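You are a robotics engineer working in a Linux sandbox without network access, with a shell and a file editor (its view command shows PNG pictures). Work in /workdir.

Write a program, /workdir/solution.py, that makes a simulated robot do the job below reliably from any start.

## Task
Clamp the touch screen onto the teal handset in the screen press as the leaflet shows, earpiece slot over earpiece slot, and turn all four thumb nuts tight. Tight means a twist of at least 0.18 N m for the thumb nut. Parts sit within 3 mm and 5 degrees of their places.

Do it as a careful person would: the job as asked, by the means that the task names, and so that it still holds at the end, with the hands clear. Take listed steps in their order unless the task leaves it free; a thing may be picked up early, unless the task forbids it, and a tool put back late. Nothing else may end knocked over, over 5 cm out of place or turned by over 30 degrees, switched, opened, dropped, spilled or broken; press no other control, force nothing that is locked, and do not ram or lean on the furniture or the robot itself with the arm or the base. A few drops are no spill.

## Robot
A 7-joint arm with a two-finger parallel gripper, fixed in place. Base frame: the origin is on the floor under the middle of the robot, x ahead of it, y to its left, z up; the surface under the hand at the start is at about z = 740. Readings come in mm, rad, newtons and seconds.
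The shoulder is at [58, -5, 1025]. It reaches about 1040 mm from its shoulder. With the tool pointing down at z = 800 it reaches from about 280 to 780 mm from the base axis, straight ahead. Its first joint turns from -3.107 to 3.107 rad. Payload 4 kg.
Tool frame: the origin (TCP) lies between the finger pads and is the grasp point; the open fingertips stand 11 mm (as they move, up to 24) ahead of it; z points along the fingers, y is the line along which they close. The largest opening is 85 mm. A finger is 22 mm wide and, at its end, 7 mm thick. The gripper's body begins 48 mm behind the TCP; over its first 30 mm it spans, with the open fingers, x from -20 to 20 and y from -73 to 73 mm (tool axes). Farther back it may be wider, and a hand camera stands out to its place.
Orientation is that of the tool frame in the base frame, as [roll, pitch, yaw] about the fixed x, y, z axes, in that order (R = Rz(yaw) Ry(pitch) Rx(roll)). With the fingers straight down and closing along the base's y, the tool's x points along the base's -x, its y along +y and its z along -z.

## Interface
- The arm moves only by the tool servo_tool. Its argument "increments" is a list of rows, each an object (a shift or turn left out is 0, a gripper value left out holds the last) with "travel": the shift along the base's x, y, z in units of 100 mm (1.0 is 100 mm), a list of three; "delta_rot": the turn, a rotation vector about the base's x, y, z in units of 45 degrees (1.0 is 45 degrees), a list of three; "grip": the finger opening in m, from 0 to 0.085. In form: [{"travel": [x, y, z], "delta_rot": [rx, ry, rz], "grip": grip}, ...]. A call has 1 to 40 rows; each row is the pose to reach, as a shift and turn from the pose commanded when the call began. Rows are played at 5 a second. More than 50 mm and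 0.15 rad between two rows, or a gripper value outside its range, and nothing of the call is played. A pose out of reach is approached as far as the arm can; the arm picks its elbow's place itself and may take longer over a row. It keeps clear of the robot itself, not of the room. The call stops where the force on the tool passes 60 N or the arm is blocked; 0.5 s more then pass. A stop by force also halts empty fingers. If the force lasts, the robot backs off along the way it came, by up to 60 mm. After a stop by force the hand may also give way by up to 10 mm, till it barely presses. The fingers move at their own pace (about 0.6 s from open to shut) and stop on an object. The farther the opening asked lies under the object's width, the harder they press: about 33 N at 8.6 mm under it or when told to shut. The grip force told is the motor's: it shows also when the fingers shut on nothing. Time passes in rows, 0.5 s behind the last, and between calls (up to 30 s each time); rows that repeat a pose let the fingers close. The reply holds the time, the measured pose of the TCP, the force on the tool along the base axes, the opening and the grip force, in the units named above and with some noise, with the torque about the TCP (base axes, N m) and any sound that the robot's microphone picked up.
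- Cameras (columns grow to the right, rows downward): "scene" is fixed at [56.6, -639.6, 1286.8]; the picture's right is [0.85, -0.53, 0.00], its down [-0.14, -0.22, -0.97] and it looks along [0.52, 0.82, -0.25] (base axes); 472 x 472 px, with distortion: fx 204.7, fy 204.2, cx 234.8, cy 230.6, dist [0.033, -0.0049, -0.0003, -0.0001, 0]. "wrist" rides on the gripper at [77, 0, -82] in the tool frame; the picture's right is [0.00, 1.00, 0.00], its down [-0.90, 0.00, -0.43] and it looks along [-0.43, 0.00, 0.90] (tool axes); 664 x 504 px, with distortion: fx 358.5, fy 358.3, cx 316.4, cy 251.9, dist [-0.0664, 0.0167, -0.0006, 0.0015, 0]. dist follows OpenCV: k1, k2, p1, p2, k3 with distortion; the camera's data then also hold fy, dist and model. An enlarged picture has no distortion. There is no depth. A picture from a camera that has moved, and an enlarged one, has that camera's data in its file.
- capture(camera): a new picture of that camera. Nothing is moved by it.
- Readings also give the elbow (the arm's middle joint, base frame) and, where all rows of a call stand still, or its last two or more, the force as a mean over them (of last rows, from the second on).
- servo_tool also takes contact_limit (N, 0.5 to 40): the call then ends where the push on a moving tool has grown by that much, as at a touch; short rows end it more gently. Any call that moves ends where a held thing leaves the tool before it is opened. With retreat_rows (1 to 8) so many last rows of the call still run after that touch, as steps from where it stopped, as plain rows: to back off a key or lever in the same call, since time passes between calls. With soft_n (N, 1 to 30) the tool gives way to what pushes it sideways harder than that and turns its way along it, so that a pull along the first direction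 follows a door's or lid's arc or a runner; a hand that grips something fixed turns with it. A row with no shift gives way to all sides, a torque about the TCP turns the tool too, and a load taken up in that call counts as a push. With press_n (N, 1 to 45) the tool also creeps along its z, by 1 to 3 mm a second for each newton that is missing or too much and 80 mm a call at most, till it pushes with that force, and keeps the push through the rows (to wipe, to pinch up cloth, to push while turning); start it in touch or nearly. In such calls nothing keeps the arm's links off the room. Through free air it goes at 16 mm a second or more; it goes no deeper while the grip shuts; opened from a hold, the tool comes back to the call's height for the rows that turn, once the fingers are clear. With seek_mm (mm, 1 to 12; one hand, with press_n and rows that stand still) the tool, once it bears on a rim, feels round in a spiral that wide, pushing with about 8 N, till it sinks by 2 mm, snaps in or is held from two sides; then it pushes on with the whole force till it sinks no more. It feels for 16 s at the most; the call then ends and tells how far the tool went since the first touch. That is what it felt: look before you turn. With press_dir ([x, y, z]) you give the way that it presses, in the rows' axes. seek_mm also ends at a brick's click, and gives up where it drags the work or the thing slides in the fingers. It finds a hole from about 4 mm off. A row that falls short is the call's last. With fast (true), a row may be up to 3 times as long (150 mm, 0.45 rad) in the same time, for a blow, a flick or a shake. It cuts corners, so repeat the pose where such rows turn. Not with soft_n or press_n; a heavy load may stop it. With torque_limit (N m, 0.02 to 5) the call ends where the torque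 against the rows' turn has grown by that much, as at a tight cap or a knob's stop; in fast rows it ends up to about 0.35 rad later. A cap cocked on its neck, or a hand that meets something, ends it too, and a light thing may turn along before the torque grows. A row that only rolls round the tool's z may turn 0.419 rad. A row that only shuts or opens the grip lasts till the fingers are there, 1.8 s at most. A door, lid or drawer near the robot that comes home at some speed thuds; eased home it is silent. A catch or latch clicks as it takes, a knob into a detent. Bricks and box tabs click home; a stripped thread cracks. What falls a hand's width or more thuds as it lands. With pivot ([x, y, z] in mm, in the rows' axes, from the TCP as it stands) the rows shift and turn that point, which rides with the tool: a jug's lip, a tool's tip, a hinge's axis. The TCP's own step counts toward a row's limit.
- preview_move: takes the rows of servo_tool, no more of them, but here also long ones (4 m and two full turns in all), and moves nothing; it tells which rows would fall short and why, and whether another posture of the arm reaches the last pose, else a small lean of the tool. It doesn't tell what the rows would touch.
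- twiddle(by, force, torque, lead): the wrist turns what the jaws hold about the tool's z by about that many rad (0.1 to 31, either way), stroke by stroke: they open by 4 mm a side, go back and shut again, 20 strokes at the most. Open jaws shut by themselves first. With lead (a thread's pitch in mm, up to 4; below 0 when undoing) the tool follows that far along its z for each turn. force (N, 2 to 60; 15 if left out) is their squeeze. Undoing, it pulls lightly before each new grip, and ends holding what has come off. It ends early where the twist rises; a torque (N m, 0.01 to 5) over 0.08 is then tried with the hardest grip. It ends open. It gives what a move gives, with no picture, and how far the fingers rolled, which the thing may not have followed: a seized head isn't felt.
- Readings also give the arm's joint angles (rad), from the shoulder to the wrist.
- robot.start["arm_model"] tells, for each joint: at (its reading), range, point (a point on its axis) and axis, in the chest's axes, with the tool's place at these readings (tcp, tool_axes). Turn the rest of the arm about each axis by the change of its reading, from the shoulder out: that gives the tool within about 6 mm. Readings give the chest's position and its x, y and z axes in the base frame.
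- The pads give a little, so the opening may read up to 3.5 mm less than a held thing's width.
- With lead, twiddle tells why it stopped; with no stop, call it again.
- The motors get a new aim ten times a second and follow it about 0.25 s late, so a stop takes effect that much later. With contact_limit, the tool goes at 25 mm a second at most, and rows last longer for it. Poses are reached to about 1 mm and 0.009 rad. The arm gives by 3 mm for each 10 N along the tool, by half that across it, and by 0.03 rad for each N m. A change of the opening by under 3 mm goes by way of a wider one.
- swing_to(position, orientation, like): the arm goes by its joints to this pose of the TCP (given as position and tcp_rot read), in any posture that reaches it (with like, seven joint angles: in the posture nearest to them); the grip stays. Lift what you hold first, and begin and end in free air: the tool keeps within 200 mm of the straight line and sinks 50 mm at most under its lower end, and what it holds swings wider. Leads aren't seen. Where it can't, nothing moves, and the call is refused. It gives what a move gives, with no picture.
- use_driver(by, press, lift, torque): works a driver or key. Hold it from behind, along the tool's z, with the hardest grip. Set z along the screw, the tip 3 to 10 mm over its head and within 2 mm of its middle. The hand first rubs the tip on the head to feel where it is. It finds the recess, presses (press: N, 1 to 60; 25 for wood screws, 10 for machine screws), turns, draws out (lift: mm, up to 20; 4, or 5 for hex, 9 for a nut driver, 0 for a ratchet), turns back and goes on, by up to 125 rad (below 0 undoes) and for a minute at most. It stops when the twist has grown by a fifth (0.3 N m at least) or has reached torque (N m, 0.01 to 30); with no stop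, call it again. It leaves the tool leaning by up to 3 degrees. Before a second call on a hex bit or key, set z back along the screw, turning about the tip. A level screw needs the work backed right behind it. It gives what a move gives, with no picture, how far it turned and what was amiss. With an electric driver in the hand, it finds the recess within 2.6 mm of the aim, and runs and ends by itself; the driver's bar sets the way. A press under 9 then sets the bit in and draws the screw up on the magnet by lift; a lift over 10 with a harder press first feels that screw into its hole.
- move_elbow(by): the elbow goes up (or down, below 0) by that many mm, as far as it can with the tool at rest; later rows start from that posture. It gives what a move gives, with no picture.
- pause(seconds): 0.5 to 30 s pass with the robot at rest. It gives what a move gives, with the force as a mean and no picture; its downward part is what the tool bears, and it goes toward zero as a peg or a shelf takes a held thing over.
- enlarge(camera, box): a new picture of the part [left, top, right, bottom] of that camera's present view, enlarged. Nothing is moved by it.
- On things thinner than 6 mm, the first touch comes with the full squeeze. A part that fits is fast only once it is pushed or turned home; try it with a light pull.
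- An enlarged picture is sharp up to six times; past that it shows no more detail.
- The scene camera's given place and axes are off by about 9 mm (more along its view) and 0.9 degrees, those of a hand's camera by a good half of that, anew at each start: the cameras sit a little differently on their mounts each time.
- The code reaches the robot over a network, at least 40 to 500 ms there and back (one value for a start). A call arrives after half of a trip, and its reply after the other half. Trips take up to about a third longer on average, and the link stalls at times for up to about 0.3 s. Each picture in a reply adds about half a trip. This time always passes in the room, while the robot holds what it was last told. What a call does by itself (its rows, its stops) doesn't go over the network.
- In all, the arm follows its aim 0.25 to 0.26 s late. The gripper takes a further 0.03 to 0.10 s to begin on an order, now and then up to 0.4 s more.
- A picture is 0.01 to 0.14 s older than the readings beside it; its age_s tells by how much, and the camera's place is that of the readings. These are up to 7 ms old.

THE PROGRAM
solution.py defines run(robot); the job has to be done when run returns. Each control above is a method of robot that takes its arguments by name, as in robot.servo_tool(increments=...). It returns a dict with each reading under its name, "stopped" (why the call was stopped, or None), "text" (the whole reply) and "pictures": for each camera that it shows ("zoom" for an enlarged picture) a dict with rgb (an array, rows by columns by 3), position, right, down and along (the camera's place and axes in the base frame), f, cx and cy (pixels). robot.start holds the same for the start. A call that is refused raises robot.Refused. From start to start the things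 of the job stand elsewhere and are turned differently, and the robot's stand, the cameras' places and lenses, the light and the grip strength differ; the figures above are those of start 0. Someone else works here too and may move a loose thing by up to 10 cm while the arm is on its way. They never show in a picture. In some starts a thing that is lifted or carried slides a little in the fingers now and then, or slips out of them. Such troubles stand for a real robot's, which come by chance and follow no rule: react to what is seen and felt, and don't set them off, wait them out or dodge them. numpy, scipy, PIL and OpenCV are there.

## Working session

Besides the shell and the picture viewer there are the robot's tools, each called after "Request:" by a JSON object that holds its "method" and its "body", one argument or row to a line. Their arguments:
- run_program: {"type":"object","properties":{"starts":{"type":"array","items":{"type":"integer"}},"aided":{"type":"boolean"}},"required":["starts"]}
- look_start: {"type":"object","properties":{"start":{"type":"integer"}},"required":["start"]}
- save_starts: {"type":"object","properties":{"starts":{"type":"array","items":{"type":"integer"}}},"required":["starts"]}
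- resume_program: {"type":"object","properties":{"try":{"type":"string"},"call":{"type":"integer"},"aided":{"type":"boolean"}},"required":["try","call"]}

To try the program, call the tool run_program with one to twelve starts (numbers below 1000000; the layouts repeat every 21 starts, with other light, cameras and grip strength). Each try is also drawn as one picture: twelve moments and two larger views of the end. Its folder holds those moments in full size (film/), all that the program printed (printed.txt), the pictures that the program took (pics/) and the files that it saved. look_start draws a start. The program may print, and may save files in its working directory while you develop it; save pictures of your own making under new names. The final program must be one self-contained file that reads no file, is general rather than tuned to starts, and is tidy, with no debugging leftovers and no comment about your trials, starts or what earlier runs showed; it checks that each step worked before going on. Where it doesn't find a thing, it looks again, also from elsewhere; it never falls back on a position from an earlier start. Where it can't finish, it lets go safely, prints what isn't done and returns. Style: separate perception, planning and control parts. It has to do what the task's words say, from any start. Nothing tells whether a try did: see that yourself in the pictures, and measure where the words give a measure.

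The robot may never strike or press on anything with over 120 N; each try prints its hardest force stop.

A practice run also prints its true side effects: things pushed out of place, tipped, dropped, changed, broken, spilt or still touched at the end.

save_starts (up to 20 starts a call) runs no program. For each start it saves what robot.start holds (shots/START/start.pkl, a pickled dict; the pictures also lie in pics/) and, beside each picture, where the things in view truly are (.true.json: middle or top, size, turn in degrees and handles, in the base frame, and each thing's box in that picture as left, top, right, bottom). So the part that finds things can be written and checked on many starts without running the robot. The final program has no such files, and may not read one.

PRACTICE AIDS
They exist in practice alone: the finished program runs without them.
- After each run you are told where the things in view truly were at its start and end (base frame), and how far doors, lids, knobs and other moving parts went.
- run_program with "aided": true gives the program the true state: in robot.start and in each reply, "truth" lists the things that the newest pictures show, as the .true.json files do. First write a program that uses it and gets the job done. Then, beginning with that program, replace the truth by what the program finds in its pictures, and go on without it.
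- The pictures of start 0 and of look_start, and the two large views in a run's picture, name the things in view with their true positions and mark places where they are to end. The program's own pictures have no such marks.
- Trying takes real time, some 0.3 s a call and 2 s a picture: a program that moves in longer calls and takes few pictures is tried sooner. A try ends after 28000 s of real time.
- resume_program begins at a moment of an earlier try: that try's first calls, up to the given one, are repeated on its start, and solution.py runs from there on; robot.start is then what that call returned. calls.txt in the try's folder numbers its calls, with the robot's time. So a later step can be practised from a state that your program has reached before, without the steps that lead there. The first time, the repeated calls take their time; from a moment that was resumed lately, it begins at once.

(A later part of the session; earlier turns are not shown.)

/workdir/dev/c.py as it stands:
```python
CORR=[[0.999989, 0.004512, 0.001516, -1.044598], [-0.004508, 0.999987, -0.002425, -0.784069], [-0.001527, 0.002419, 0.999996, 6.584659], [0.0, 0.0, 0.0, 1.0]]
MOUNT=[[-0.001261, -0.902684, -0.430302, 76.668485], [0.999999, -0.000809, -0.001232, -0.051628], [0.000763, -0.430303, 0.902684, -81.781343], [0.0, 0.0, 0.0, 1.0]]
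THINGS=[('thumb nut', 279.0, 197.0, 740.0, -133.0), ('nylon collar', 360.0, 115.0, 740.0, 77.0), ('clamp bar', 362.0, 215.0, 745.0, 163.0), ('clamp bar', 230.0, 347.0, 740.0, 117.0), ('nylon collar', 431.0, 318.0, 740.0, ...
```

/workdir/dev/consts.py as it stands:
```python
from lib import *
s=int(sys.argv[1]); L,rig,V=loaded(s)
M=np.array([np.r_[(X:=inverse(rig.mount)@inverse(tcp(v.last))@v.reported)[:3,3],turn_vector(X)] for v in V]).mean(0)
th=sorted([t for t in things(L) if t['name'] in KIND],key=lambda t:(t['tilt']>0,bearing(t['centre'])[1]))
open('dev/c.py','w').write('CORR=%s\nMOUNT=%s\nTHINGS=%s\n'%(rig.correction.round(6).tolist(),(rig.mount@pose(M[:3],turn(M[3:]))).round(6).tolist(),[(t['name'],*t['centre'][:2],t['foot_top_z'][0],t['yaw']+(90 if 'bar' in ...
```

```bash
cd /workdir && cat src/b_view.py src/c_fit.py
```

```text
# ======================================================================================
# Perception
# ======================================================================================

class View:
    """One picture of the hand camera, with what the hand was doing when it was taken."""

    def __init__(self, picture, opening, rig):
        self.rgb = picture["rgb"]
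        self.focal = np.array([picture["f"], picture.get("fy", picture["f"])], float)
        self.centre = np.array([picture["cx"], picture["cy"]], float)
        self.dist = np.array(picture.get("dist", np.zeros(5)), float)
        self.reported = reported_camera(picture)
        self.opening, self.rig = opening, rig
        self.size = np.array(self.rgb.shape[1::-1])
        self._fingers, self._tensors = None, {}

    @property
    def camera(self):
        return self.reported @ self.rig.correction

    @property
    def tool(self):
        return self.reported @ inverse(self.rig.mount)

    def project(self, points):
        q = apply(inverse(self.camera), points)
        depth = np.maximum(q[..., 2], 1.0)
        x, y = np.clip(q[..., 0] / depth, -2, 2), np.clip(q[..., 1] / depth, -2, 2)
        k1, k2, p1, p2, k3 = self.dist
        r = x * x + y * y
        bounded = np.minimum(r, 1.6)
        g = 1 + bounded * (k1 + bounded * (k2 + bounded * k3))
        bent = np.stack([x * g + 2 * p1 * x * y + p2 * (r + 2 * x * x),
                         y * g + p1 * (r + 2 * y * y) + 2 * p2 * x * y], axis=-1)
        return bent * self.focal + self.centre

    def rays(self, pixels):
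        """Unit sight lines through pixels, in the camera's frame."""
        K = np.array([[self.focal[0], 0, self.centre[0]], [0, self.focal[1], self.centre[1]], [0, 0, 1]])
        flat = cv2.undistortPoints(np.asarray(pixels, float).reshape(-1, 1, 2), K, self.dist).reshape(-1, 2)
        return unit(at_height(flat, 1))

    def inside(self, pixels, margin=3):
        return np.all((pixels > margin) & (pixels < self.size - 1 - margin), axis=-1)

    @property
    def fingers(self):
        if self._fingers is None:
            self._fingers = finger_solids(self.opening)
        return self._fingers

    def finger_mask(self):
        mask = np.zeros(self.rgb.shape[:2], np.uint8)
        for solid in self.fingers:
            outline = cv2.convexHull(self.project(apply(self.tool, solid.corners)).astype(np.int32))
            cv2.fillConvexPoly(mask, outline, 1)
        return cv2.dilate(mask, np.ones((25, 25), np.uint8))

    def sees(self, points, others=()):
        """Whether each point is in the picture and hidden neither by the fingers nor by other things."""
        seen = self.inside(self.project(points))
        eye = self.camera[:3, 3]
        for solids, T in [(self.fingers, self.tool)] + [(shape.solids, T) for shape, T in others]:
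            back = inverse(T)
            local, local_eye = apply(back, points), apply(back, eye)
            for solid in solids:
                seen &= ~solid.hides(local, local_eye, grow=0.6 if solids is self._fingers else 0.0)
        return seen

    def from_above(self, grid):
        """The picture resampled on a grid of points, the pixels it came from, and where it is valid."""
        pixels = self.project(grid).astype(np.float32)
        image = cv2.remap(self.rgb, pixels, None, cv2.INTER_LINEAR, borderMode=cv2.BORDER_REPLICATE)
        covered = cv2.remap(self.finger_mask(), pixels, None, cv2.INTER_NEAREST)
        return image, pixels, self.inside(pixels) & (covered == 0)

    def tensor(self, blur):
        """The colour gradient's structure tensor at a blur (pixels), in contrast per blur width."""
        if blur not in self._tensors:
            self._tensors[blur] = structure_tensor(self.rgb, blur)
        return self._tensors[blur]


def reported_camera(picture):
    u, _, vt = np.linalg.svd(np.c_[picture["right"], picture["down"], picture["along"]])
    return pose(picture["position"], u @ vt)


def structure_tensor(rgb, blur):
    mix = np.array([[0.3, 0.4, 0.3], [0.8, -0.8, 0], [0.45, 0.45, -0.9]], np.float32)
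    level = cv2.GaussianBlur(cv2.transform(np.log(rgb.astype(np.float32) + 25), mix), (0, 0), blur)
    gain = 2.5 * np.hypot(blur, 0.8) / 8
    gx, gy = (cv2.Sobel(level, cv2.CV_32F, *order, scale=gain) for order in ((1, 0), (0, 1)))
    return np.dstack([cv2.transform(a * b, np.ones((1, 3), np.float32)) for a, b in ((gx, gx), (gx, gy), (gy, gy))])


def level_grid(low, high, step, z):
    x, y = np.meshgrid(np.arange(low[0], high[0], step), np.arange(low[1], high[1], step))
    return np.dstack([x, y, np.full_like(x, z, dtype=float)])


@dataclass
class Rig:
    """The hand camera: its stated place on the tool, and the correction that its pictures call for."""
    mount: np.ndarray
    correction: np.ndarray = field(default_factory=pose)


def top_features(view, z):
    """Corner features of the view as seen from above: places on the level z, sight lines, descriptors."""
    middle = view.camera[:3, 3] + view.camera[:3, 2] * (z - view.camera[2, 3]) / view.camera[2, 2]
    step = np.linalg.norm(middle - view.camera[:3, 3]) / view.focal[0] * 0.75
    grid = level_grid(middle - 440 * step, middle + 440 * step, step, z)
    image, pixels, valid = view.from_above(grid)
    grey = cv2.cvtColor(image, cv2.COLOR_RGB2GRAY)
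    sift = cv2.SIFT_create(contrastThreshold=0.008, enable_precise_upscale=True)
    found = sift.detect(grey, cv2.erode(valid.astype(np.uint8), np.ones((15, 15), np.uint8)))
    found = sorted({k.pt: k for k in found if k.size < 14}.values(), key=lambda k: -k.response)[:1500]
    if len(found) < 2:
        return None
    for k in found:
        k.angle = 0
    found, descriptors = sift.compute(grey, found)
    spots = np.array([k.pt for k in found])
    places = at_height(grid[0, 0, :2] + spots * step, z)
    return places, view.rays(view.project(places)), descriptors


def best_matches(a, b, allowed):
    """Index pairs of descriptors that are each other's clear best among the allowed pairs."""
    cost = np.sqrt(np.maximum((a * a).sum(1)[:, None] + (b * b).sum(1)[None] - 2 * a @ b.T, 0))
    cost[~allowed] = 1e3
    best, ranked = cost.argmin(axis=1), np.partition(cost, 1, axis=1)
    good = (ranked[:, 0] < 250) & (ranked[:, 0] < 0.75 * ranked[:, 1])
    good &= cost.argmin(axis=0)[best] == np.arange(len(a))
    return np.nonzero(good)[0], best[good]


def cross_rays(eye_a, ray_a, eye_b, ray_b):
    """Where pairs of sight lines come closest, and by how much they miss each other (mm at 250 mm)."""
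    normal = np.cross(ray_a, ray_b)
    length = np.linalg.norm(normal, axis=1) + 1e-9
    span = eye_b - eye_a
    reach_a, reach_b = ((np.cross(span, ray) * normal).sum(axis=1) / length ** 2 for ray in (ray_b, ray_a))
    miss = (normal * span).sum(axis=1) / length
    return eye_a + ray_a * reach_a[:, None], miss * 350 / np.maximum(np.hypot(reach_a, reach_b), 100)


def calibrate(views, rig, z):
    """Sets the camera correction under which the sight lines to common features meet. Returns these points."""
    features = [(view, top_features(view, z)) for view in views]
    rows = []
    for (va, a), (vb, b) in itertools.combinations([f for f in features if f[1] is not None], 2):
        if np.linalg.norm(va.reported[:3, 3] - vb.reported[:3, 3]) > 40:
            near = np.hypot(*(a[0][:, None, k] - b[0][None, :, k] for k in (0, 1))) < 28
            rows += [(va.reported, a[1][i], vb.reported, b[1][j]) for i, j in zip(*best_matches(a[2], b[2], near))]
    if len(rows) < 40:
        return np.zeros((0, 3))
    cam_a, ray_a, cam_b, ray_b = (np.array(column) for column in zip(*rows))
    spread = np.array([5, 5, 5, 0.008, 0.008, 0.008])

    def meet(x):
        A, B = (cam @ pose(x[:3], turn(x[3:])) for cam in (cam_a, cam_b))
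        return cross_rays(A[:, :3, 3], np.einsum("nij,nj->ni", A[:, :3, :3], ray_a),
                          B[:, :3, 3], np.einsum("nij,nj->ni", B[:, :3, :3], ray_b))

    x = np.zeros(6)
    for width in (4.0, 1.5, 0.6, 0.3):
        x = least_squares(lambda x: np.r_[meet(x)[1], 0.3 * width * x / spread], x,
                          loss="cauchy", f_scale=width, x_scale=spread).x
    rig.correction = pose(x[:3], turn(x[3:]))
    points, miss = meet(x)
    return points[np.abs(miss) < 0.5]


BLURS = (0.8, 1.2, 1.8, 2.7, 4.0, 6.0, 9.0)


@dataclass
class Fit:
    T: np.ndarray
    support: float
    count: int


def edge_profiles(view, points, tangents, reach):
    """Edge strength across each model edge, for offsets up to three times reach (mm) to either side."""
    pixels = view.project(points)
    ahead = view.project(points + 0.2 * tangents) - pixels
    normals = unit(ahead[:, ::-1] * (1, -1))
    scale = view.focal[0] / np.median(apply(inverse(view.camera), points)[:, 2])
    reach = max(reach, 0.8 / scale)
    blur = min(BLURS, key=lambda b: abs(np.log(b / (0.4 * reach * scale))))
    offsets = np.linspace(-3, 3, 25) * reach
    probes = (pixels[:, None] + normals[:, None] * (offsets * scale)[None, :, None]).astype(np.float32)
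    xx, xy, yy = np.moveaxis(cv2.remap(view.tensor(blur), probes, None, cv2.INTER_LINEAR), 2, 0)
    nx, ny = normals[:, :1], normals[:, 1:]
    across = np.maximum(xx * nx * nx + 2 * xy * nx * ny + yy * ny * ny, 0)
    strength = np.sqrt(across) * (across / (xx + yy + 1e-7)) ** 3
    return strength, offsets, normals, scale, reach


def nearest_edges(strength, offsets, reach):
    """For each profile the offset of its most likely edge, and the trust in it."""
    left, middle, right = strength[:, :-2], strength[:, 1:-1], strength[:, 2:]
    merit = np.where((middle >= left) & (middle > right), middle / (middle + 0.12), 0)
    merit = merit * np.exp(-0.5 * (offsets[1:-1] / (1.2 * reach)) ** 2)
    rows, k = np.arange(len(merit)), merit.argmax(axis=1)
    a, b, c = left[rows, k], middle[rows, k], right[rows, k]
    fine = np.clip(0.5 * (a - c) / np.minimum(a - 2 * b + c, -1e-9), -0.5, 0.5)
    return offsets[k + 1] + fine * (offsets[1] - offsets[0]), merit[rows, k]


def visible_edges(shape, T, view, others):
    points, tangents, weights = shape.edges(apply(inverse(T), view.camera[:3, 3]))
    seen = view.sees(apply(T, points), others)
    return points[seen], tangents[seen], weights[seen]


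def fit(shape, start, views, reach, slack=(10, 10, 10, 0.5, 0.5, 0.5), others=(), prior=None, finest=0.25):
    """Moves a part's model until its edges lie on those of the pictures.

    reach is how far (mm) edges are sought at first. slack is the expected departure from the prior pose
    (the start unless given), as shifts along and turns about the part's own axes.
    """
    T, prior = start.copy(), start if prior is None else prior
    middle = pose(UP * shape.size[2] / 2)
    stiffness = 1 / np.square(slack)
    support, count = 0.0, 0
    while True:
        edges = [(view, *visible_edges(shape, T, view, others)) for view in views]
        edges = [edge for edge in edges if len(edge[1]) > 8]
        if not edges:
            return Fit(T, 0.0, 0)
        for _ in range(3):
            off = inverse(prior @ middle) @ T @ middle
            H, g = np.diag(stiffness), -stiffness * np.r_[off[:3, 3], turn_vector(off)]
            trusts = []
            for view, local, tangents, weights in edges:
                points, tangents = apply(T, local), tangents @ T[:3, :3].T
                strength, offsets, normals, scale, used = edge_profiles(view, points, tangents, reach)
                error, trust = nearest_edges(strength, offsets, used)
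                moved = view.project(points[:, None] + 0.1 * T[:3, :3].T) - view.project(points)[:, None]
                slope = (moved * normals[:, None]).sum(axis=2) / (0.1 * scale)
                J = np.c_[slope, np.cross(local - middle[:3, 3], slope)]
                w = weights * trust / (4 * used ** 2)
                H, g = H + (J.T * w) @ J, g + (J.T * w) @ error
                trusts.append((trust, weights))
            step = np.linalg.solve(H, g)
            T = T @ middle @ pose(step[:3], turn(step[3:])) @ inverse(middle)
        trust, weights = (np.concatenate(column) for column in zip(*trusts))
        support, count = np.average(trust, weights=weights), len(trust)
        if reach <= finest:
            return Fit(T, support, count)
        reach = max(0.6 * reach, finest)
```

```bash
cd /workdir && cat src/d_find.py src/m_kin.py src/s_arm.py
```

```text
class Mosaic:
    """Views fused into one picture from above, at the height of the parts' tops."""

    STEP = 1.5

    def __init__(self, views, low, high, z):
        self.low, self.z = np.array(low, float), z
        grid = level_grid(low, high, self.STEP, z)
        colour, total = np.zeros(grid.shape, np.float32), np.full(grid.shape[:2], 1e-9, np.float32)
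        edges = np.zeros(grid.shape[:2], np.complex64)
        for view in views:
            image, _, valid = view.from_above(grid)
            sight = view.camera[:3, 3] - grid
            distance = np.linalg.norm(sight, axis=2)
            fade = np.minimum(cv2.distanceTransform(valid.astype(np.uint8), cv2.DIST_L1, 3) / 10, 1)
            weight = (fade * (sight[..., 2] / distance) ** 6 * (300 / distance) ** 2).astype(np.float32)
            xx, xy, yy = np.moveaxis(structure_tensor(image, 0.8), 2, 0)
            strength = np.sqrt(xx + yy)
            edges += weight * (xx - yy + 2j * xy) / (strength * (strength + 0.15) + 1e-6)
            colour += weight[..., None] * image
            total += weight
        self.colour, self.edges, self.seen = colour / total[..., None], edges / total, total > 0.01

    def cells(self, points):
        cells = np.rint((np.asarray(points)[..., :2] - self.low) / self.STEP).astype(int)
        return np.clip(cells[..., 1], 0, self.seen.shape[0] - 1), np.clip(cells[..., 0], 0, self.seen.shape[1] - 1)

    def candidates(self, shape, count):
        """The flat poses at which the outline of a shape's top matches best, with their scores."""
        top = np.abs(shape.points[:, 2] - shape.size[2]) < 1
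        size = [fft.next_fast_len(n) for n in self.seen.shape]
        spectrum = fft.fft2(ndimage.gaussian_filter(self.edges * self.seen, 0.7), size)
        steps = 1 if shape.symmetry > 2 else int(shape.radius * 1.6 / shape.symmetry)
        best, angles = np.zeros(size, np.float32), np.zeros(size, np.float32)
        for yaw in np.arange(steps) * 2 * np.pi / shape.symmetry / steps:
            R = turn(UP * yaw)
            cells = np.rint(shape.points[top] @ R.T / self.STEP).astype(int)
            tangents = shape.tangents[top] @ R.T
            template = np.zeros(size, np.complex64)
            np.add.at(template, (cells[:, 1], cells[:, 0]),
                      -shape.weights[top] * (tangents[:, 0] + 1j * tangents[:, 1]) ** 2)
            score = fft.ifft2(spectrum * np.conj(fft.fft2(template))).real / shape.weights[top].sum()
            angles[score > best] = yaw
            best = np.maximum(best, score)
        rows, columns = np.nonzero((best == ndimage.maximum_filter(best, 11)) & (best > 0.05))
        order = np.argsort(-best[rows, columns])[:count]
        return [(flat_pose(*(self.low + self.STEP * np.array([c, r])), self.z - shape.size[2], angles[r, c]), best[r, c])
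                for r, c in zip(rows[order], columns[order])]


# ======================================================================================
# Planning
# ======================================================================================

SHOULDER = np.array([60.0, 0.0, 1025.0])
UPPER_ARM, FOREARM, HAND = 420.8, 314.4, 309.5
REACH = 728.0


def downward(yaw):
    """The tool's axes with the fingers straight down and the camera on the side that yaw names."""
    return turn(UP * yaw) @ np.diag([1.0, -1.0, -1.0])


def bearing(point):
    """Azimuth of a point about the shoulder, and its level distance from it."""
    x, y = np.asarray(point)[:2] - SHOULDER[:2]
    return np.arctan2(y, x), np.hypot(x, y)


def stretch(T):
    """Distance from the shoulder to the wrist for a tool pose."""
    return np.linalg.norm(T[..., :3, 3] - HAND * T[..., :3, 2] - SHOULDER, axis=-1)


def joint_angles(T):
    """The arm's joint angles for a tool pose, with the elbow up."""
    wrist = T[:3, 3] - HAND * T[:3, 2] - SHOULDER
    d, azimuth = np.linalg.norm(wrist), np.arctan2(wrist[1], wrist[0])
    outward = np.array([np.cos(azimuth), np.sin(azimuth), 0])
    elbow = np.arccos(np.clip((d * d - UPPER_ARM ** 2 - FOREARM ** 2) / (2 * UPPER_ARM * FOREARM), -1, 1))
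    lift = np.arccos(wrist[2] / d) - np.arctan2(FOREARM * np.sin(elbow), UPPER_ARM + FOREARM * np.cos(elbow))
    forearm = np.sin(lift + elbow) * outward + np.cos(lift + elbow) * UP
    hinge = unit(np.cross(forearm, T[:3, 2]))

    def angle(a, b, axis):
        return np.arctan2(np.cross(a, b) @ axis, a @ b)

    return np.array([azimuth, lift, 0, elbow, angle(np.cross(UP, outward), hinge, -forearm),
                     np.arccos(np.clip(forearm @ T[:3, 2], -1, 1)), angle(hinge, -T[:3, 1], -T[:3, 2])])


def to_polar(T):
    """A tool pose as azimuth, distance, height, and yaw and lean relative to the azimuth."""
    azimuth, distance = bearing(T[:3, 3])
    lean = swing(-UP, T[:3, 2])
    x = turn(-lean) @ T[:3, 0]
    return np.array([azimuth, distance, T[2, 3], wrap(np.arctan2(x[1], x[0]) - azimuth),
                     *(turn(-UP * azimuth) @ lean)[:2]])


def from_polar(azimuth, distance, z, yaw=0.0, side_lean=0.0, back_lean=0.0):
    R = turn(UP * azimuth) @ turn([side_lean, back_lean, 0]) @ downward(yaw)
    return pose((SHOULDER[0] + distance * np.cos(azimuth), SHOULDER[1] + distance * np.sin(azimuth), z), R)


# ======================================================================================
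# Control
# ======================================================================================

class Arm:
    """Moves the robot by poses, and takes its pictures."""

    def __init__(self, robot):
        self.robot, self.state = robot, robot.start
        self.bias = pose()
        self.aim = self.pose
        self.rig = Rig(inverse(self.pose) @ reported_camera(robot.start["pictures"]["wrist"]))

    @property
    def reading(self):
        return pose(self.state["position"], Rotation.from_euler("xyz", self.state["tcp_rot"]).as_matrix())

    @property
    def pose(self):
        """The tool's pose in agreement with the last picture."""
        return self.reading @ self.bias

    @property
    def opening(self):
        return float(np.clip(self.state["width"], 0, 85))

    @property
    def force(self):
        return np.array(self.state.get("mean force", self.state["ft_force"]), float)

    def call(self, name, **arguments):
        """Runs one of the robot's own motions, after which it holds the pose that it has come to."""
        self.state = getattr(self.robot, name)(**arguments)
        self.aim = self.pose
        return self.state

    def play(self, poses, grip=None, **options):
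        """Plays poses as rows. Tells whether they all ran to the end."""
        rows = [{"travel": ((T[:3, 3] - self.aim[:3, 3]) / 100).tolist(),
                 "delta_rot": (turn_vector(T[:3, :3] @ self.aim[:3, :3].T) / (np.pi / 4)).tolist()} for T in poses]
        if grip is not None:
            for row in rows:
                row["grip"] = float(np.clip(grip, 0, 85)) / 1000
        self.call("servo_tool", increments=rows, **options)
        whole = not self.state["stopped"] and not any("out of reach" in key for key in self.state)
        if whole and "press_n" not in options and gap(self.aim, poses[-1])[0] < 3:
            self.aim = poses[-1].copy()
        return whole

    def line(self, goal, step=40.0, grip=None, **options):
        distance, angle = gap(self.aim, goal)
        count = int(np.clip(np.ceil(max(distance / step, angle / 0.13)), 1, 39))
        return self.play([between(self.aim, goal, k / count) for k in [*range(1, count + 1), count]], grip, **options)

    def grip(self, opening):
        self.play([self.aim], opening)

    def settle(self, goal, tolerance=0.35, tries=4):
        """Takes out what the servo leaves of the way to a pose."""
        for _ in range(tries):
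            distance, angle = gap(self.pose, goal)
            if distance < tolerance and angle < 0.012:
                break
            self.aim = self.pose
            self.line(goal)
        self.aim = self.pose

    def sweep(self, goal, grip=None):
        """Goes round the shoulder to a pose, never winding the wrist past its stop."""
        a, b = to_polar(self.aim), to_polar(goal)
        wrist = self.state["joint angles"][6]
        if abs(a[3]) > 2.4 and a[3] * wrist < 0:
            a[3] += 2 * np.pi * np.sign(wrist)
        d = b - a
        length = abs(d[0]) * max(a[1], b[1]) + np.hypot(d[1], d[2])
        angle = abs(d[0] + d[3]) + np.hypot(d[4], d[5]) + abs(d[0]) * max(np.hypot(*a[4:]), np.hypot(*b[4:]))
        count = max(1, int(np.ceil(max(length / 42, angle / 0.135))))
        poses = [from_polar(*(a + d * k / count)) for k in [*range(1, count + 1), count]]
        whole = True
        for k in range(0, len(poses), 24):
            whole = self.play(poses[k:k + 24], grip)
            if self.state["stopped"]:
                break
            self.raise_elbow()
        return whole

    def raise_elbow(self):
        sag = SHOULDER[2] + UPPER_ARM * np.cos(joint_angles(self.pose)[1]) - self.state["elbow"][2]
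        if sag > 15:
            self.call("move_elbow", by=float(sag + 5))

    def look(self, points=None, margin=12.0):
        """A picture of the hand camera, enlarged to the points if any are given."""
        box = None if points is None else self.frame(points, margin)
        if box is None:
            picture = self.robot.capture(camera="wrist")["pictures"]["wrist"]
        else:
            picture = self.robot.enlarge(camera="wrist", box=box)["pictures"]["zoom"]
        view = View(picture, self.opening, self.rig)
        self.bias = inverse(self.reading) @ view.tool
        return view

    def frame(self, points, margin):
        """The box of the camera's view that holds the points with a margin (mm); None if that is most of it."""
        view = View(self.robot.start["pictures"]["wrist"], self.opening, self.rig)
        view.reported = self.pose @ self.rig.mount
        pixels = np.clip(view.project(points), 0, view.size)
        depth = max(apply(inverse(view.camera), points)[:, 2].mean(), 60)
        share = max(((np.ptp(pixels, axis=0) + 2 * margin * view.focal / depth) / view.size).max(), 1 / 6)
        if share > 0.9:
            return None
        half = share * view.size / 2
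        middle = np.clip((pixels.min(axis=0) + pixels.max(axis=0)) / 2, half, view.size - half)
        return [int(round(c)) for c in (*(middle - half), *(middle + half))]
```

```bash
cd /workdir && cat dev/lib.py dev/dbg.py dev/x2.py dev/x1.py dev/show.py dev/tleaf.py dev/build.py
```

```text
import sys,glob,pickle,time,os
sys.path.insert(0,'/workdir/dev')
from data import *
exec(''.join(open(f).read() for f in sorted(glob.glob('/workdir/src/[a-y]_*.py'))))
np.set_printoptions(suppress=True,precision=2,linewidth=170)
def tcp(r): return pose(r['position'],Rotation.from_euler('xyz',r['tcp_rot']).as_matrix())
def views_of(L,corr=None):
    rig=Rig(inverse(tcp(L['start']))@reported_camera(L['start']['pictures']['wrist']))
    if corr is not None: rig.correction=corr
    V=[View(l['pic'],l['last']['width'],rig) for l in L['log']]
    for v,l in zip(V,L['log']): v.tag=l['tag']; v.thing=l.get('thing'); v.last=l['last']
    return rig,V
def vec(T): return np.r_[T[:3,3],turn_vector(T)*1000]
KIND={'press base':BASE,'alignment mould':MOULD,'glued teal handset':HANDSET,'touch screen':SCREEN,'silicone pad':PAD,'pressure plate':PLATE,'clamp bar':BAR,'nylon collar':COLLAR,'thumb nut':NUT}
def true_pose(t):
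    sh=KIND[t['name']]; yaw=np.radians(t['yaw']+(90 if sh is BAR else 0))
    return flat_pose(t['centre'][0],t['centre'][1],np.mean(t['foot_top_z'])-t['size'][2]/2,yaw)
def draw(view,items,others=(),sc=1,txt=None):
    im=cv2.resize(view.rgb[:,:,::-1],None,fx=sc,fy=sc,interpolation=cv2.INTER_CUBIC)
    for sh,T in items:
        p,_,w=visible_edges(sh,T,view,others)
        for u in (view.project(apply(T,p))+.5)*sc-.5: cv2.circle(im,tuple(int(round(c*16)) for c in u),16,(255,0,255),-1,cv2.LINE_AA,4)
    if txt: cv2.putText(im,txt,(5,22),0,0.7,(0,255,0),2)
    return im
def sheet(ims,nc,out,sc=1):
    ims=[cv2.resize(i,None,fx=sc,fy=sc,interpolation=cv2.INTER_AREA) for i in ims]
    while len(ims)%nc: ims.append(np.zeros_like(ims[0]))
    cv2.imwrite(out,np.vstack([np.hstack(ims[i:i+nc]) for i in range(0,len(ims),nc)]))
def loaded(s):
    L=load(s); rig,V=views_of(L,pickle.load(open(f'dev/cal/{s}_all.pkl','rb'))); return L,rig,V
import pickle
np.set_printoptions(suppress=True,precision=2,linewidth=170)
def vec(T): return np.r_[T[:3,3],turn_vector(T)/DEG]
VIEWS=[]
def corners(sh,T): return apply(T,np.vstack([s.corners for s in sh.solids]))
def shot(a,items,tag):
    v=a.look(np.vstack([corners(*i) for i in items]) if items else None)
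    v.tag=tag; v.reading=a.reading; VIEWS.append(v); return v
def dump():
    pickle.dump([dict(tag=v.tag,reading=v.reading,focal=v.focal,centre=v.centre,dist=v.dist,reported=v.reported,opening=v.opening,mount=v.rig.mount,corr=v.rig.correction,items=[(s.name,T) for s,T in getattr(v,'items',[])]) for v in VIEWS],open('views.pkl','wb'))
def run(robot):
    a=Arm(robot); r=np.radians
    c=to_polar(a.pose); j=a.state['joint angles']
    if j[1]<0 or abs(j[2])>1.6:
        G=from_polar(c[0],450,1050,r(110)); a.line(from_polar(c[0],450,1050,c[3])); a.line(G)
        a.call('swing_to',position=G[:3,3].tolist(),orientation=Rotation.from_matrix(G[:3,:3]).as_euler('xyz').tolist(),like=joint_angles(G).tolist())
    for az in (0,21,42,63,84,103):
        a.sweep(from_polar(r(az),530,1000,r(100))); shot(a,None,'A')
    for az in (92,75,58,41,24,7,-10):
        a.sweep(from_polar(r(az),650,970,0,0,-r(32))); shot(a,None,'B')
    for k,az in enumerate((-20,0,20,40,60,80)):
        a.sweep(from_polar(r(az),500,890,r(-100))); shot(a,None,'C')
    P=from_polar(r(40),520,745)[:3,3]; cam=a.rig.mount
    for yaw,side,back in ((-90,0,0),(-90,-25,0),(-30,20,-20),(30,-20,-20),(90,25,0),(120,0,0),(120,-20,0),(0,0,0)):
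        R=from_polar(r(40),520,0,r(yaw),r(side),r(back))[:3,:3]; ray=R@unit(cam[:3,2]-0.2*cam[:3,1])
        H=875+(R@cam[:3,3])[2]-P[2]; a.sweep(pose(P+ray*H/ray[2]-R@cam[:3,3],R)); shot(a,None,'O')
    dump()
import pickle
np.set_printoptions(suppress=True,precision=2,linewidth=170)
KIND={'press base':BASE,'alignment mould':MOULD,'glued teal handset':HANDSET,'touch screen':SCREEN,'silicone pad':PAD,'pressure plate':PLATE,'clamp bar':BAR,'nylon collar':COLLAR,'thumb nut':NUT}
def vec(T): return np.r_[T[:3,3],turn_vector(T)/DEG]
VIEWS=[]
def corners(sh,T): return apply(T,np.vstack([s.corners for s in sh.solids]))
def shot(a,items,tag):
    v=a.look(np.vstack([corners(*i) for i in items]) if items else None)
    v.tag=tag; VIEWS.append(v); return v
def dump():
    pickle.dump([dict(tag=v.tag,focal=v.focal,centre=v.centre,dist=v.dist,reported=v.reported,opening=v.opening,mount=v.rig.mount,corr=v.rig.correction,items=[(s.name,T) for s,T in getattr(v,'items',[])]) for v in VIEWS],open('views.pkl','wb'))
def go(a,G,z=880,grip=None):
    if a.aim[2,3]<z-10: a.line(shifted(a.aim,UP*(z-a.aim[2,3])))
    a.sweep(shifted(G,UP*max(0,z-G[2,3])),grip)
    if G[2,3]<z: a.line(G)
def inspect(a,sh,T,h=865):
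    P=T[:3,3]; az,r=bearing(P); R=from_polar(az,r,0,0,0,-np.clip((r-560)/7,0,35)*DEG)[:3,:3]
    cam=a.rig.mount; ray=R@unit(cam[:3,2]-0.2*cam[:3,1]); H=h+(R@cam[:3,3])[2]-P[2]; vs=[]
    for s in (-60,60):
        c=P+ray*H/ray[2]+s*np.array([-np.sin(az),np.cos(az),0]); go(a,pose(c-R@cam[:3,3],R),h,85); vs.append(shot(a,[(sh,T)],'inspect '+sh.name))
    f=fit(sh,T,vs,2.5)
    for v in vs: v.items=[(sh,f.T)]
    print(sh.name,'seen',vec(f.T),'sup %.2f'%f.support); return f.T
def level(T,z): return flat_pose(T[0,3],T[1,3],z,yaw_of(T))
def rel(T): return abs(to_polar(T)[3])
def st(a,tag): 
    s=a.state; print('   ',tag,'t',s['clock'],'pos',a.pose[:3,3],'F',a.force,'M',s['torque'],'w',s['width'],'gf',s['gripper_force'],s['stopped'] and s['stopped'][:60],{k:v for k,v in s.items() if k not in('position','tcp_rot','ft_force','mean force','torque','width','gripper_force','joint angles','elbow','clock','stopped','text','truth','pictures','chest position','chest axes')})
def transfer(a,sh,T,B,place,width,clear,turns,stack,under=6,put=True):
    best=None
    for k in range(turns):
        G=pose(UP*(clear+fingertip(width-1)),downward(2*np.pi*k/turns))
        for m in range(min(sh.symmetry,24)):
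            Q=place@flat_pose(0,0,0,2*np.pi*m/min(sh.symmetry,24)); c=max(rel(T@G),rel(B@Q@G))
            if best is None or c<best[0]: best=(c,G,Q)
    _,G,Q=best
    go(a,shifted(T@G,UP*50),grip=width+14); v=shot(a,[(sh,T)],'hover'); f=fit(sh,T,[v],1.5,(5,5,.2,.01,.01,.1)); v.items=[(sh,f.T)]
    print('  hover',vec(inverse(T)@f.T),'sup %.2f'%f.support); T=level(f.T,T[2,3])
    a.line(shifted(T@G,UP*20)); a.line(T@G,contact_limit=5); print('  err',vec(inverse(T@G)@a.pose)); a.settle(T@G); print('  settled',vec(inverse(T@G)@a.pose))
    H0=inverse(a.pose)@T
    a.grip(width-under); st(a,'gripped'); v=shot(a,[(sh,T)],'gripped'); f=fit(sh,a.pose@H0,[v],1.5,(3,3,.3,.02,.02,.05)); v.items=[(sh,f.T)]; print('  in hand',vec(inverse(a.pose@H0)@f.T),'sup %.2f'%f.support,f.count)
    H=inverse(v.tool)@f.T
    go(a,shifted(B@Q@inverse(H),UP*(STUD_TOP+25-Q[2,3])),870); st(a,'over')
    v=shot(a,[(sh,a.pose@H)],'held'); f=fit(sh,v.tool@H,[v],1.5,(3,3,3,.1,.1,.1)); v.items=[(sh,f.T)]; print('  in hand free',vec(inverse(v.tool@H)@f.T),'sup %.2f'%f.support,f.count)
    f=fit(sh,v.tool@H,[v],1.5,(3,3,.1,.01,.01,.1)); print('  in hand',vec(inverse(v.tool@H)@f.T),'sup %.2f'%f.support); H=inverse(v.tool)@f.T
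    v=shot(a,[(BASE,B)],'base'); f=fit(BASE,B,[v],1.5,(3,3,.1,.002,.002,.05),others=[(sh,v.tool@H)]+[(s,B@q) for s,q in stack]); v.items=[(BASE,f.T),(sh,v.tool@H)]; print('  base',vec(inverse(B)@f.T),'sup %.2f'%f.support,f.count); B=f.T
    goal=B@Q@inverse(H); entry={MOULD:28,BAR:81,COLLAR:81,NUT:81}.get(sh,47)-Q[2,3]
    E=shifted(goal,UP*entry); a.line(E); print('  err',vec(inverse(E)@a.pose)); a.settle(E); print('  settled',vec(inverse(E)@a.pose)); st(a,'entry')
    a.line(shifted(goal,-UP*1.5),step=5,contact_limit=4); st(a,'down'); print('  short',vec(inverse(goal)@a.pose))
    v=shot(a,[(sh,a.pose@H)],'down'); v.items=[(sh,v.tool@H)]
    if put:
        a.grip(width+12); st(a,'open'); a.line(shifted(a.aim,UP*(870-a.aim[2,3])))
        v=shot(a,[(sh,B@Q)],'placed'); f=fit(sh,B@Q,[v],1.5,(3,3,3,.05,.05,.05),others=[(BASE,B)]+[(s,B@q) for s,q in stack if s is MOULD and sh is not MOULD]); v.items=[(sh,f.T)]; print('  placed',vec(inverse(B@Q)@f.T),'sup %.2f'%f.support)
    stack.append((sh,Q)); dump(); return B
def run(robot):
    a=Arm(robot); a.rig.correction=np.array(CORR); a.rig.mount=np.array(MOUNT)
    P={}
    for n,x,y,z,yaw in THINGS: P.setdefault(KIND[n],[]).append(flat_pose(x,y,z,yaw*DEG))
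    B=inspect(a,BASE,P[BASE][0],920); B=level(B,740); stack=[]
    jobs=[(MOULD,0,(0,0,16,0),44,1.5),(HANDSET,0,(0,0,24,0),58,-1),(SCREEN,0,(0,0,31,0),58,0),(PAD,0,(0,0,34,0),58,1),(PLATE,0,(0,0,40,0),58,1.5),(BAR,0,(38,0,50,np.pi/2),20,2),(BAR,1,(-38,0,50,np.pi/2),20,2),(COLLAR,0,(38,52,62,0),18,1.5),(NUT,0,(38,52,71,0),27,2)]
    for sh,i,q,w,clear in jobs:
        T=level(inspect(a,sh,P[sh][i]),P[sh][i][2,3])
        B=transfer(a,sh,T,B,flat_pose(*q),w,clear,2 if sh.symmetry<3 else 12,stack,put=sh is not NUT)
    r=a.call('twiddle',by=6.28,force=15,torque=0.25,lead=1); st(a,'twiddle'); print(r['text'])
    shot(a,[(NUT,B@flat_pose(38,52,75))],'tw')
    for k in range(3):
        r=a.call('twiddle',by=18,force=15,torque=0.25,lead=1); st(a,'twiddle'); print(r['text'])
        shot(a,[(NUT,B@flat_pose(38,52,75))],'tw')
    dump()
from lib import *
SH={s.name:s for s in KIND.values()}
def runviews(d):
    M=pickle.load(open(d+'/views.pkl','rb')); fs=sorted((f for f in glob.glob(d+'/pics/*.png') if '/000_' not in f),key=lambda f:int(os.path.basename(f).split('_')[0])); V=[]
    fs=fs[-len(M):] if len(fs)>len(M) and os.environ.get('TAIL') else fs
    for m,f in zip(M,fs):
        v=View(dict(rgb=cv2.imread(f)[:,:,::-1].copy(),f=m['focal'][0],fy=m['focal'][1],cx=m['centre'][0],cy=m['centre'][1],dist=m['dist'],position=m['reported'][:3,3],right=m['reported'][:3,0],down=m['reported'][:3,1],along=m['reported'][:3,2]),m['opening'],Rig(m['mount'],m['corr']))
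        v.tag=m['tag']; v.items=[(SH[n],T) for n,T in m['items']]; v.file=f; V.append(v)
    return V
def fingers(im,v):
    for s in v.fingers:
        cv2.polylines(im,[cv2.convexHull(v.project(apply(v.tool,s.corners)).astype(np.int32))],True,(0,255,255),1)
    return im
if __name__=='__main__':
    V=runviews(sys.argv[1])
    if len(sys.argv)==2:
        print([(i,v.tag) for i,v in enumerate(V)])
    else:
        idx=eval(sys.argv[2]); nc=int(sys.argv[3]) if len(sys.argv)>3 else 3
        sheet([fingers(draw(V[i],V[i].items,txt=f'{i} {V[i].tag}'),V[i]) for i in idx],nc,'view/a.png',min(1,2.9/nc))
from lib import *
from show import runviews
def tall_points(views):
    sift=cv2.SIFT_create(contrastThreshold=0.015); F=[]
    for v in views:
        k,d=sift.detectAndCompute(cv2.cvtColor(v.rgb,cv2.COLOR_RGB2GRAY),1-v.finger_mask())
        F.append((v.camera[:3,3],v.rays([p.pt for p in k])@v.camera[:3,:3].T,d))
    P=[]
    for (ea,ra,da),(eb,rb,db) in zip(F,F[1:]):
        n=unit(np.cross(eb-ea,ra)); i,j=best_matches(da,db,np.abs(n@rb.T)<0.005)
        P.append(cross_rays(ea,ra[i],eb,rb[j])[0])
    return np.vstack(P)
for s in list(range(20))+[100,102,104,111,113,119]:
    if s<100: L,rig,V=loaded(s); B=V[6:12]; lf=[t for t in things(L) if t['name']=='leaflet']
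    else:
        V=runviews(f'runs/012_start{s-100}'); B=[v for v in V if v.tag=='B']
        for v in B: v.rig.correction=pickle.load(open(f'dev/cal/{s-100}_ABCO.pkl','rb'))
        lf=[t for t in things(load(s-100)) if t['name']=='leaflet']
    P=tall_points(B); P=P[(P[:,2]>760)&(P[:,2]<1000)]
    best=(0,)
    for yaw in np.arange(-60,120,1.):
        for lean in (15,20,25,30,35):
            n=turn(UP*yaw*DEG)@[np.cos(lean*DEG),0,-np.sin(lean*DEG)]; d=(P-[60,0,740])@n
            c=(np.abs(d[:,None]-d[None])<3).sum(1)
            if len(c) and c.max()>best[0]: best=(c.max(),yaw,lean,P[np.abs(d-d[c.argmax()])<4])
    Q=best[3]; c=Q.mean(0); n=np.linalg.svd(Q-c)[2][2]; n*=np.sign(n[:2]@c[:2]); t=unit(np.cross(UP,n)); tt=(Q-[60,0,0])@t
    foot=(c-[60,0,740])@n/np.hypot(*n[:2])
    tr=''
    if lf: 
        l=np.array(lf[0]['centre'])-[60,0,0]; y=np.radians(lf[0]['yaw']); tr='true yaw %.0f d %.0f t %.0f z %.0f'%(lf[0]['yaw']+90,l@[-np.sin(y),np.cos(y),0],l@[-np.cos(y),-np.sin(y),0],l[2])
    print(s,len(P),best[:3],'yaw %.1f lean %.1f foot %.0f t %.0f..%.0f z..%.0f'%(np.degrees(np.arctan2(n[1],n[0])),np.degrees(np.arcsin(-n[2])),foot,tt.min(),tt.max(),Q[:,2].max()),tr)
print(lf)
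import glob,sys
s=''.join(open(f).read() for f in sorted(glob.glob('/workdir/src/[a-y]_*.py')))
for f in sys.argv[1:]: s+='\n\n'+open(f).read()
open('/workdir/solution.py','w').write(s); compile(s,'solution.py','exec'); print(len(s.splitlines()),'lines')
```

```bash
cd /workdir && cat dev/data.py dev/tcol.py dev/tmos.py dev/tfit.py; python3 dev/consts.py | head -50; cat runs/011_start2/printed.txt | tail -60
```

```text
import pickle,glob,cv2,numpy as np
def load(s):
    d=f'runs/009_start{s}' if s<10 else f'runs/010_start{s}'
    L=pickle.load(open(d+'/log.pkl','rb')); fs=sorted(f for f in glob.glob(d+'/pics/*.png') if '/000_' not in f)
    assert len(fs)==len(L['log']),(len(fs),len(L['log']))
    for l,f in zip(L['log'],fs): l['pic']['rgb']=cv2.imread(f)[:,:,::-1].copy(); l['file']=f
    return L
def things(L):
    T={}
    for l in L['log']:
        for t in l['truth']: T[(t['name'],tuple(t['centre']))]=t
    return list(T.values())
from lib import *
import colorsys,collections
def probes(sh):
    if sh.symmetry>2: return at_height(circle(sh.radius*0.68,sides=16),sh.size[2])
    w=0.3*sh.size[1] if sh is not MOULD else 15
    return level_grid((-.35*sh.size[0],-w),(.36*sh.size[0],w+.1),w/2,sh.size[2]).reshape(-1,3)
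def hsv(c): h,s,v=colorsys.rgb_to_hsv(*c); return [(h*360+60)%360-60,s,v]
S=collections.defaultdict(list); S2=collections.defaultdict(list)
for s in range(20):
    L,rig,V=loaded(s); M=Mosaic.__new__(Mosaic); M.__dict__=pickle.load(open(f'/tmp/mos{s}.pkl','rb'))
    for th in things(L):
        if th['name'] in KIND:
            sh=KIND[th['name']]; T=true_pose(th); c=np.median(M.colour[M.cells(apply(T,probes(sh)))],axis=0); S[sh.name].append(hsv(c))
    for v in V[15:]:
        th=v.thing; sh=KIND[th['name']]; T=true_pose(th); u=v.project(apply(T,probes(sh))).round().astype(int); S2[sh.name].append(hsv(np.median(v.rgb[u[:,1],u[:,0]],axis=0)))
    b=[t for t in things(L) if t['name']=='clamp parts board']
    if b: S['board'].append(hsv(np.median(M.colour[M.cells(apply(flat_pose(*b[0]['centre']),probes(PAD)))],axis=0)))
for X in (S,S2):
  for k,v in X.items(): v=np.array(v); print('%-8s'%k,v.min(0),np.median(v,0),v.max(0))
  print()
from lib import *
for s in map(int,sys.argv[1:]):
    L,rig,V=loaded(s); t=time.time(); M=Mosaic(V[:12],(-130,-380),(950,950),755); t1=time.time()-t
    TH=[t for t in things(L) if t['name'] in KIND]; out=[]
    im=M.colour[:,:,::-1].astype(np.uint8).copy()
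    for sh in (BASE,MOULD,HANDSET,SCREEN,PAD,PLATE,BAR,COLLAR,NUT):
        C=M.candidates(sh,60); ranks=[]
        for th in TH:
            if KIND[th['name']] is sh:
                k=[i for i,(T,sc) in enumerate(C) if np.linalg.norm(T[:2,3]-th['centre'][:2])<8]
                ranks.append('%d(%.2f)'%(k[0],C[k[0]][1]) if k else 'MISS')
        out.append(sh.name+' '+','.join(ranks))
    print(s,'%.1f %.1f'%(t1,time.time()-t-t1) if 0 else '',' | '.join(out),flush=True)
    pickle.dump(M.__dict__,open(f'/tmp/mos{s}.pkl','wb'))
    cv2.imwrite(f'view/mos{s}.png',im[::-1]); cv2.imwrite(f'view/edg{s}.png',(np.abs(M.edges)*300).clip(0,255)[::-1])
from lib import *
for s in map(int,sys.argv[1:]):
    L,rig,V=loaded(s); ims=[]
    for a,b in zip(V[15::2],V[16::2]):
        t=a.thing; sh=KIND[t['name']]; T0=true_pose(t); t0=time.time()
        f=fit(sh,shifted(T0,[2,-2,1]),[a,b],3)
        print(s,'%-8s'%sh.name,t['tilt'],'d',f.T[:3,3]-T0[:3,3],'z %.2f tilt %.1f dyaw %.1f sup %.2f n %d t %.2f'%(f.T[2,3],tilt_of(f.T)/DEG,wrap(yaw_of(f.T)-yaw_of(T0))/DEG,f.support,f.count,time.time()-t0))
        ims+=[draw(v,[(sh,f.T)]) for v in (a,b)]
    sheet(ims[::2],4,'view/a.png',0.72); sheet(ims[1::2],4,'view/b.png',0.72)
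    twiddle t 316.8 pos [323.47 447.88 843.05] F [0.11 0.21 0.04] M [0.01, -0.01, 0.04] w 41.7 gf 0.1 None {'fingers rolled': 6.283, 'strokes': 3}
clock: 316.8
position: [323.2, 448.0, 843.2]
tcp_rot: [-3.135, 0.005, -1.812]
ft_force: [-0.4, 0.2, -0.5]
mean force: [0.11, 0.21, 0.04]
torque: [0.01, -0.01, 0.04]
width: 41.7
gripper_force: 0.1
joint angles: [1.395, 0.754, 0.6, 1.557, -0.48, 0.976, -2.463]
elbow: [117.8, 284.3, 1326.5]
chest position: [-0.2, -0.1, 1024.9]
chest axes: [[1.0, 0.0, 0.0], [0.0, 1.0, 0.0], [0.0, 0.0, 1.0]]
fingers rolled: 6.283
strokes: 3
    twiddle t 388.8 pos [322.39 448.88 841.01] F [ 0.07 -0.03  0.02] M [-0.03, -0.03, 0.02] w 41.7 gf 0.1 None {'fingers rolled': 16.406, 'strokes': 6}
clock: 388.8
position: [323.2, 448.6, 841.2]
tcp_rot: [-3.126, 0.004, -2.51]
ft_force: [-0.4, 0.2, 0.5]
mean force: [0.07, -0.03, 0.02]
torque: [-0.03, -0.03, 0.02]
width: 41.7
gripper_force: 0.1
joint angles: [1.496, 0.813, 0.785, 1.548, -0.616, 1.044, -3.063]
elbow: [92.5, 306.5, 1308.9]
chest position: [-0.2, -0.1, 1024.9]
chest axes: [[1.0, 0.0, 0.0], [0.0, 1.0, 0.0], [0.0, 0.0, 1.0]]
fingers rolled: 16.406
strokes: 6
    twiddle t 459.8 pos [322.19 447.85 839.22] F [ 0.25 -0.01 -0.02] M [-0.01, 0.05, 0.01] w 41.7 gf 0.0 None {'fingers rolled': 15.708, 'strokes': 6}
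clock: 459.8
position: [322.8, 448.1, 839.2]
tcp_rot: [-3.128, 0.005, -2.513]
ft_force: [-0.2, -0.3, -0.5]
mean force: [0.25, -0.01, -0.02]
torque: [-0.01, 0.05, 0.01]
width: 41.7
gripper_force: 0.0
joint angles: [1.497, 0.815, 0.787, 1.555, -0.621, 1.038, -3.06]
elbow: [87.1, 308.5, 1311.0]
chest position: [-0.2, -0.1, 1024.9]
chest axes: [[1.0, 0.0, 0.0], [0.0, 1.0, 0.0], [0.0, 0.0, 1.0]]
fingers rolled: 15.708
strokes: 6
    twiddle t 531.1 pos [322.8  448.38 836.57] F [-0.12  0.15 -0.27] M [0.03, -0.01, 0.01] w 41.9 gf 0.0 None {'fingers rolled': 15.708, 'strokes': 6}
clock: 531.1
position: [323.6, 448.6, 836.5]
tcp_rot: [3.14, 0.002, -2.512]
ft_force: [-0.3, 0.5, -0.5]
mean force: [-0.12, 0.15, -0.27]
torque: [0.03, -0.01, 0.01]
width: 41.9
gripper_force: 0.0
joint angles: [1.464, 0.805, 0.742, 1.559, -0.609, 1.019, -3.061]
elbow: [97.9, 305.1, 1314.6]
chest position: [-0.2, -0.1, 1024.9]
chest axes: [[1.0, 0.0, 0.0], [0.0, 1.0, 0.0], [0.0, 0.0, 1.0]]
fingers rolled: 15.708
strokes: 6Traceback (most recent call last):
  File "/workdir/dev/consts.py", line 2, in <module>
    s=int(sys.argv[1]); L,rig,V=loaded(s)
          ~~~~~~~~^^^
IndexError: list index out of range
```

View /workdir/start0/pics/000_scene.png

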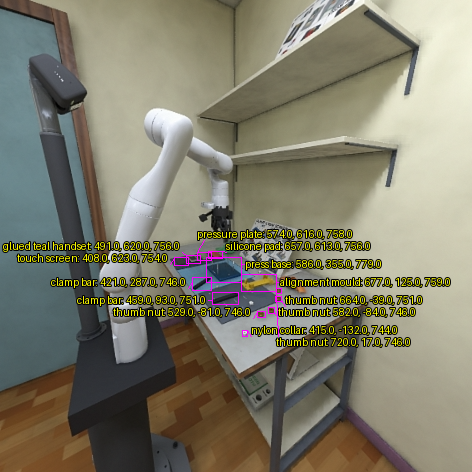

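```bash
cd /workdir && ls view runs runs/011_start2 runs/011_start2/film | head -120; ls /tmp/mos* | head -3; ls shots | head -30
```

```text
runs:
002_start1
003_start0
004_start0
005_start0
006_start0
007_start0
007_start12
007_start13
007_start3
008_start0
009_start0
009_start1
009_start2
009_start3
009_start4
009_start5
009_start6
009_start7
009_start8
009_start9
010_start10
010_start11
010_start12
010_start13
010_start14
010_start15
010_start16
010_start17
010_start18
010_start19
011_start2
012_start0
012_start11
012_start13
012_start19
012_start2
012_start4

runs/011_start2:
calls.txt
film
film.png
pics
printed.txt
solution.py
views.pkl

runs/011_start2/film:
00_0s.png
01_23s.png
02_41s.png
03_67s.png
04_90s.png
05_106s.png
06_137s.png
07_164s.png
08_204s.png
09_253s.png
10_317s.png
11_531s.png

view:
a.png
b.png
c.png
edg0.png
edg1.png
edg10.png
edg11.png
edg12.png
edg13.png
edg14.png
edg15.png
edg16.png
edg17.png
edg18.png
edg19.png
edg2.png
edg3.png
edg4.png
edg5.png
edg6.png
edg7.png
edg8.png
edg9.png
mos0.png
mos1.png
mos10.png
mos11.png
mos12.png
mos13.png
mos14.png
mos15.png
mos16.png
mos17.png
mos18.png
mos19.png
mos2.png
mos3.png
mos4.png
mos5.png
mos6.png
mos7.png
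mos8.png
mos9.png
sheet_scene0.png
sheet_scene1.png
sheet_wrist0.png
sheet_wrist1.png
/tmp/mos0.pkl
/tmp/mos1.pkl
/tmp/mos10.pkl
0
1
10
11
12
13
14
15
16
17
18
19
2
3
4
5
6
7
8
9
```

```bash
cd /workdir && cat dev/consts.py dev/tile.py dev/lay.py; python3 - <<'E'
import cv2,numpy as np
for name,ss in (('a',(0,2,4,7)),('b',(11,13,14,19))):
    ims=[cv2.imread(f'view/mos{s}.png') for s in ss]
    print(ims[0].shape)
    cv2.imwrite(f'view/{name}.png',np.hstack(ims)[:,:])
E
```

```text
from lib import *
s=int(sys.argv[1]); L,rig,V=loaded(s)
M=np.array([np.r_[(X:=inverse(rig.mount)@inverse(tcp(v.last))@v.reported)[:3,3],turn_vector(X)] for v in V]).mean(0)
th=sorted([t for t in things(L) if t['name'] in KIND],key=lambda t:(t['tilt']>0,bearing(t['centre'])[1]))
open('dev/c.py','w').write('CORR=%s\nMOUNT=%s\nTHINGS=%s\n'%(rig.correction.round(6).tolist(),(rig.mount@pose(M[:3],turn(M[3:]))).round(6).tolist(),[(t['name'],*t['centre'][:2],t['foot_top_z'][0],t['yaw']+(90 if 'bar' in t['name'] else 0)) for t in th]))
import sys,cv2,numpy as np
out=sys.argv[1]; nc=int(sys.argv[2]); sc=float(sys.argv[3]); fs=sys.argv[4:]
ims=[]
for f in fs:
    im=cv2.imread(f); im=cv2.resize(im,None,fx=sc,fy=sc,interpolation=cv2.INTER_AREA if sc<1 else cv2.INTER_CUBIC)
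    cv2.putText(im,f.split('/')[-1][:-4],(4,16),0,0.5,(0,0,255),1); ims.append(im)
h=max(i.shape[0] for i in ims); w=max(i.shape[1] for i in ims)
ims=[cv2.copyMakeBorder(i,0,h-i.shape[0],0,w-i.shape[1],0) for i in ims]
while len(ims)%nc: ims.append(np.zeros_like(ims[0]))
cv2.imwrite(out,np.vstack([np.hstack(ims[i:i+nc]) for i in range(0,len(ims),nc)]))
import json,numpy as np
for s in range(20):
    T={}
    for c in ('scene','wrist'):
        for x in json.load(open(f'shots/{s}/pics/000_{c}.true.json'))['things']:
            T[(x['name'],tuple(x['centre']))]=x
    out=[]
    for x in T.values():
        c=np.array(x['centre']); d=np.hypot(c[0]-60,c[1])
        az=np.degrees(np.arctan2(c[1],c[0]-60))
        f=''
        if d>715 or d<280:
            a=np.radians(x['yaw']-az)
            f+=f" r={d:.0f}"
            if x['size'][0]>100: f+=f" perp={abs(d*np.sin(a)):.0f}"
            elif x['size'][1]>100: f+=f" perp={abs(d*np.cos(a)):.0f}"
        if x['tilt']: f+=f" tilt={x['tilt']}"
        if f: out.append(x['name'].split()[-1]+f)
    b=[x for x in T.values() if x['name']=='press base'][0]
    print(s,len(T),'base r=%.0f'%np.hypot(b['centre'][0]-60,b['centre'][1]),'|',' ; '.join(out))
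(887, 720, 3)
(887, 720, 3)
```

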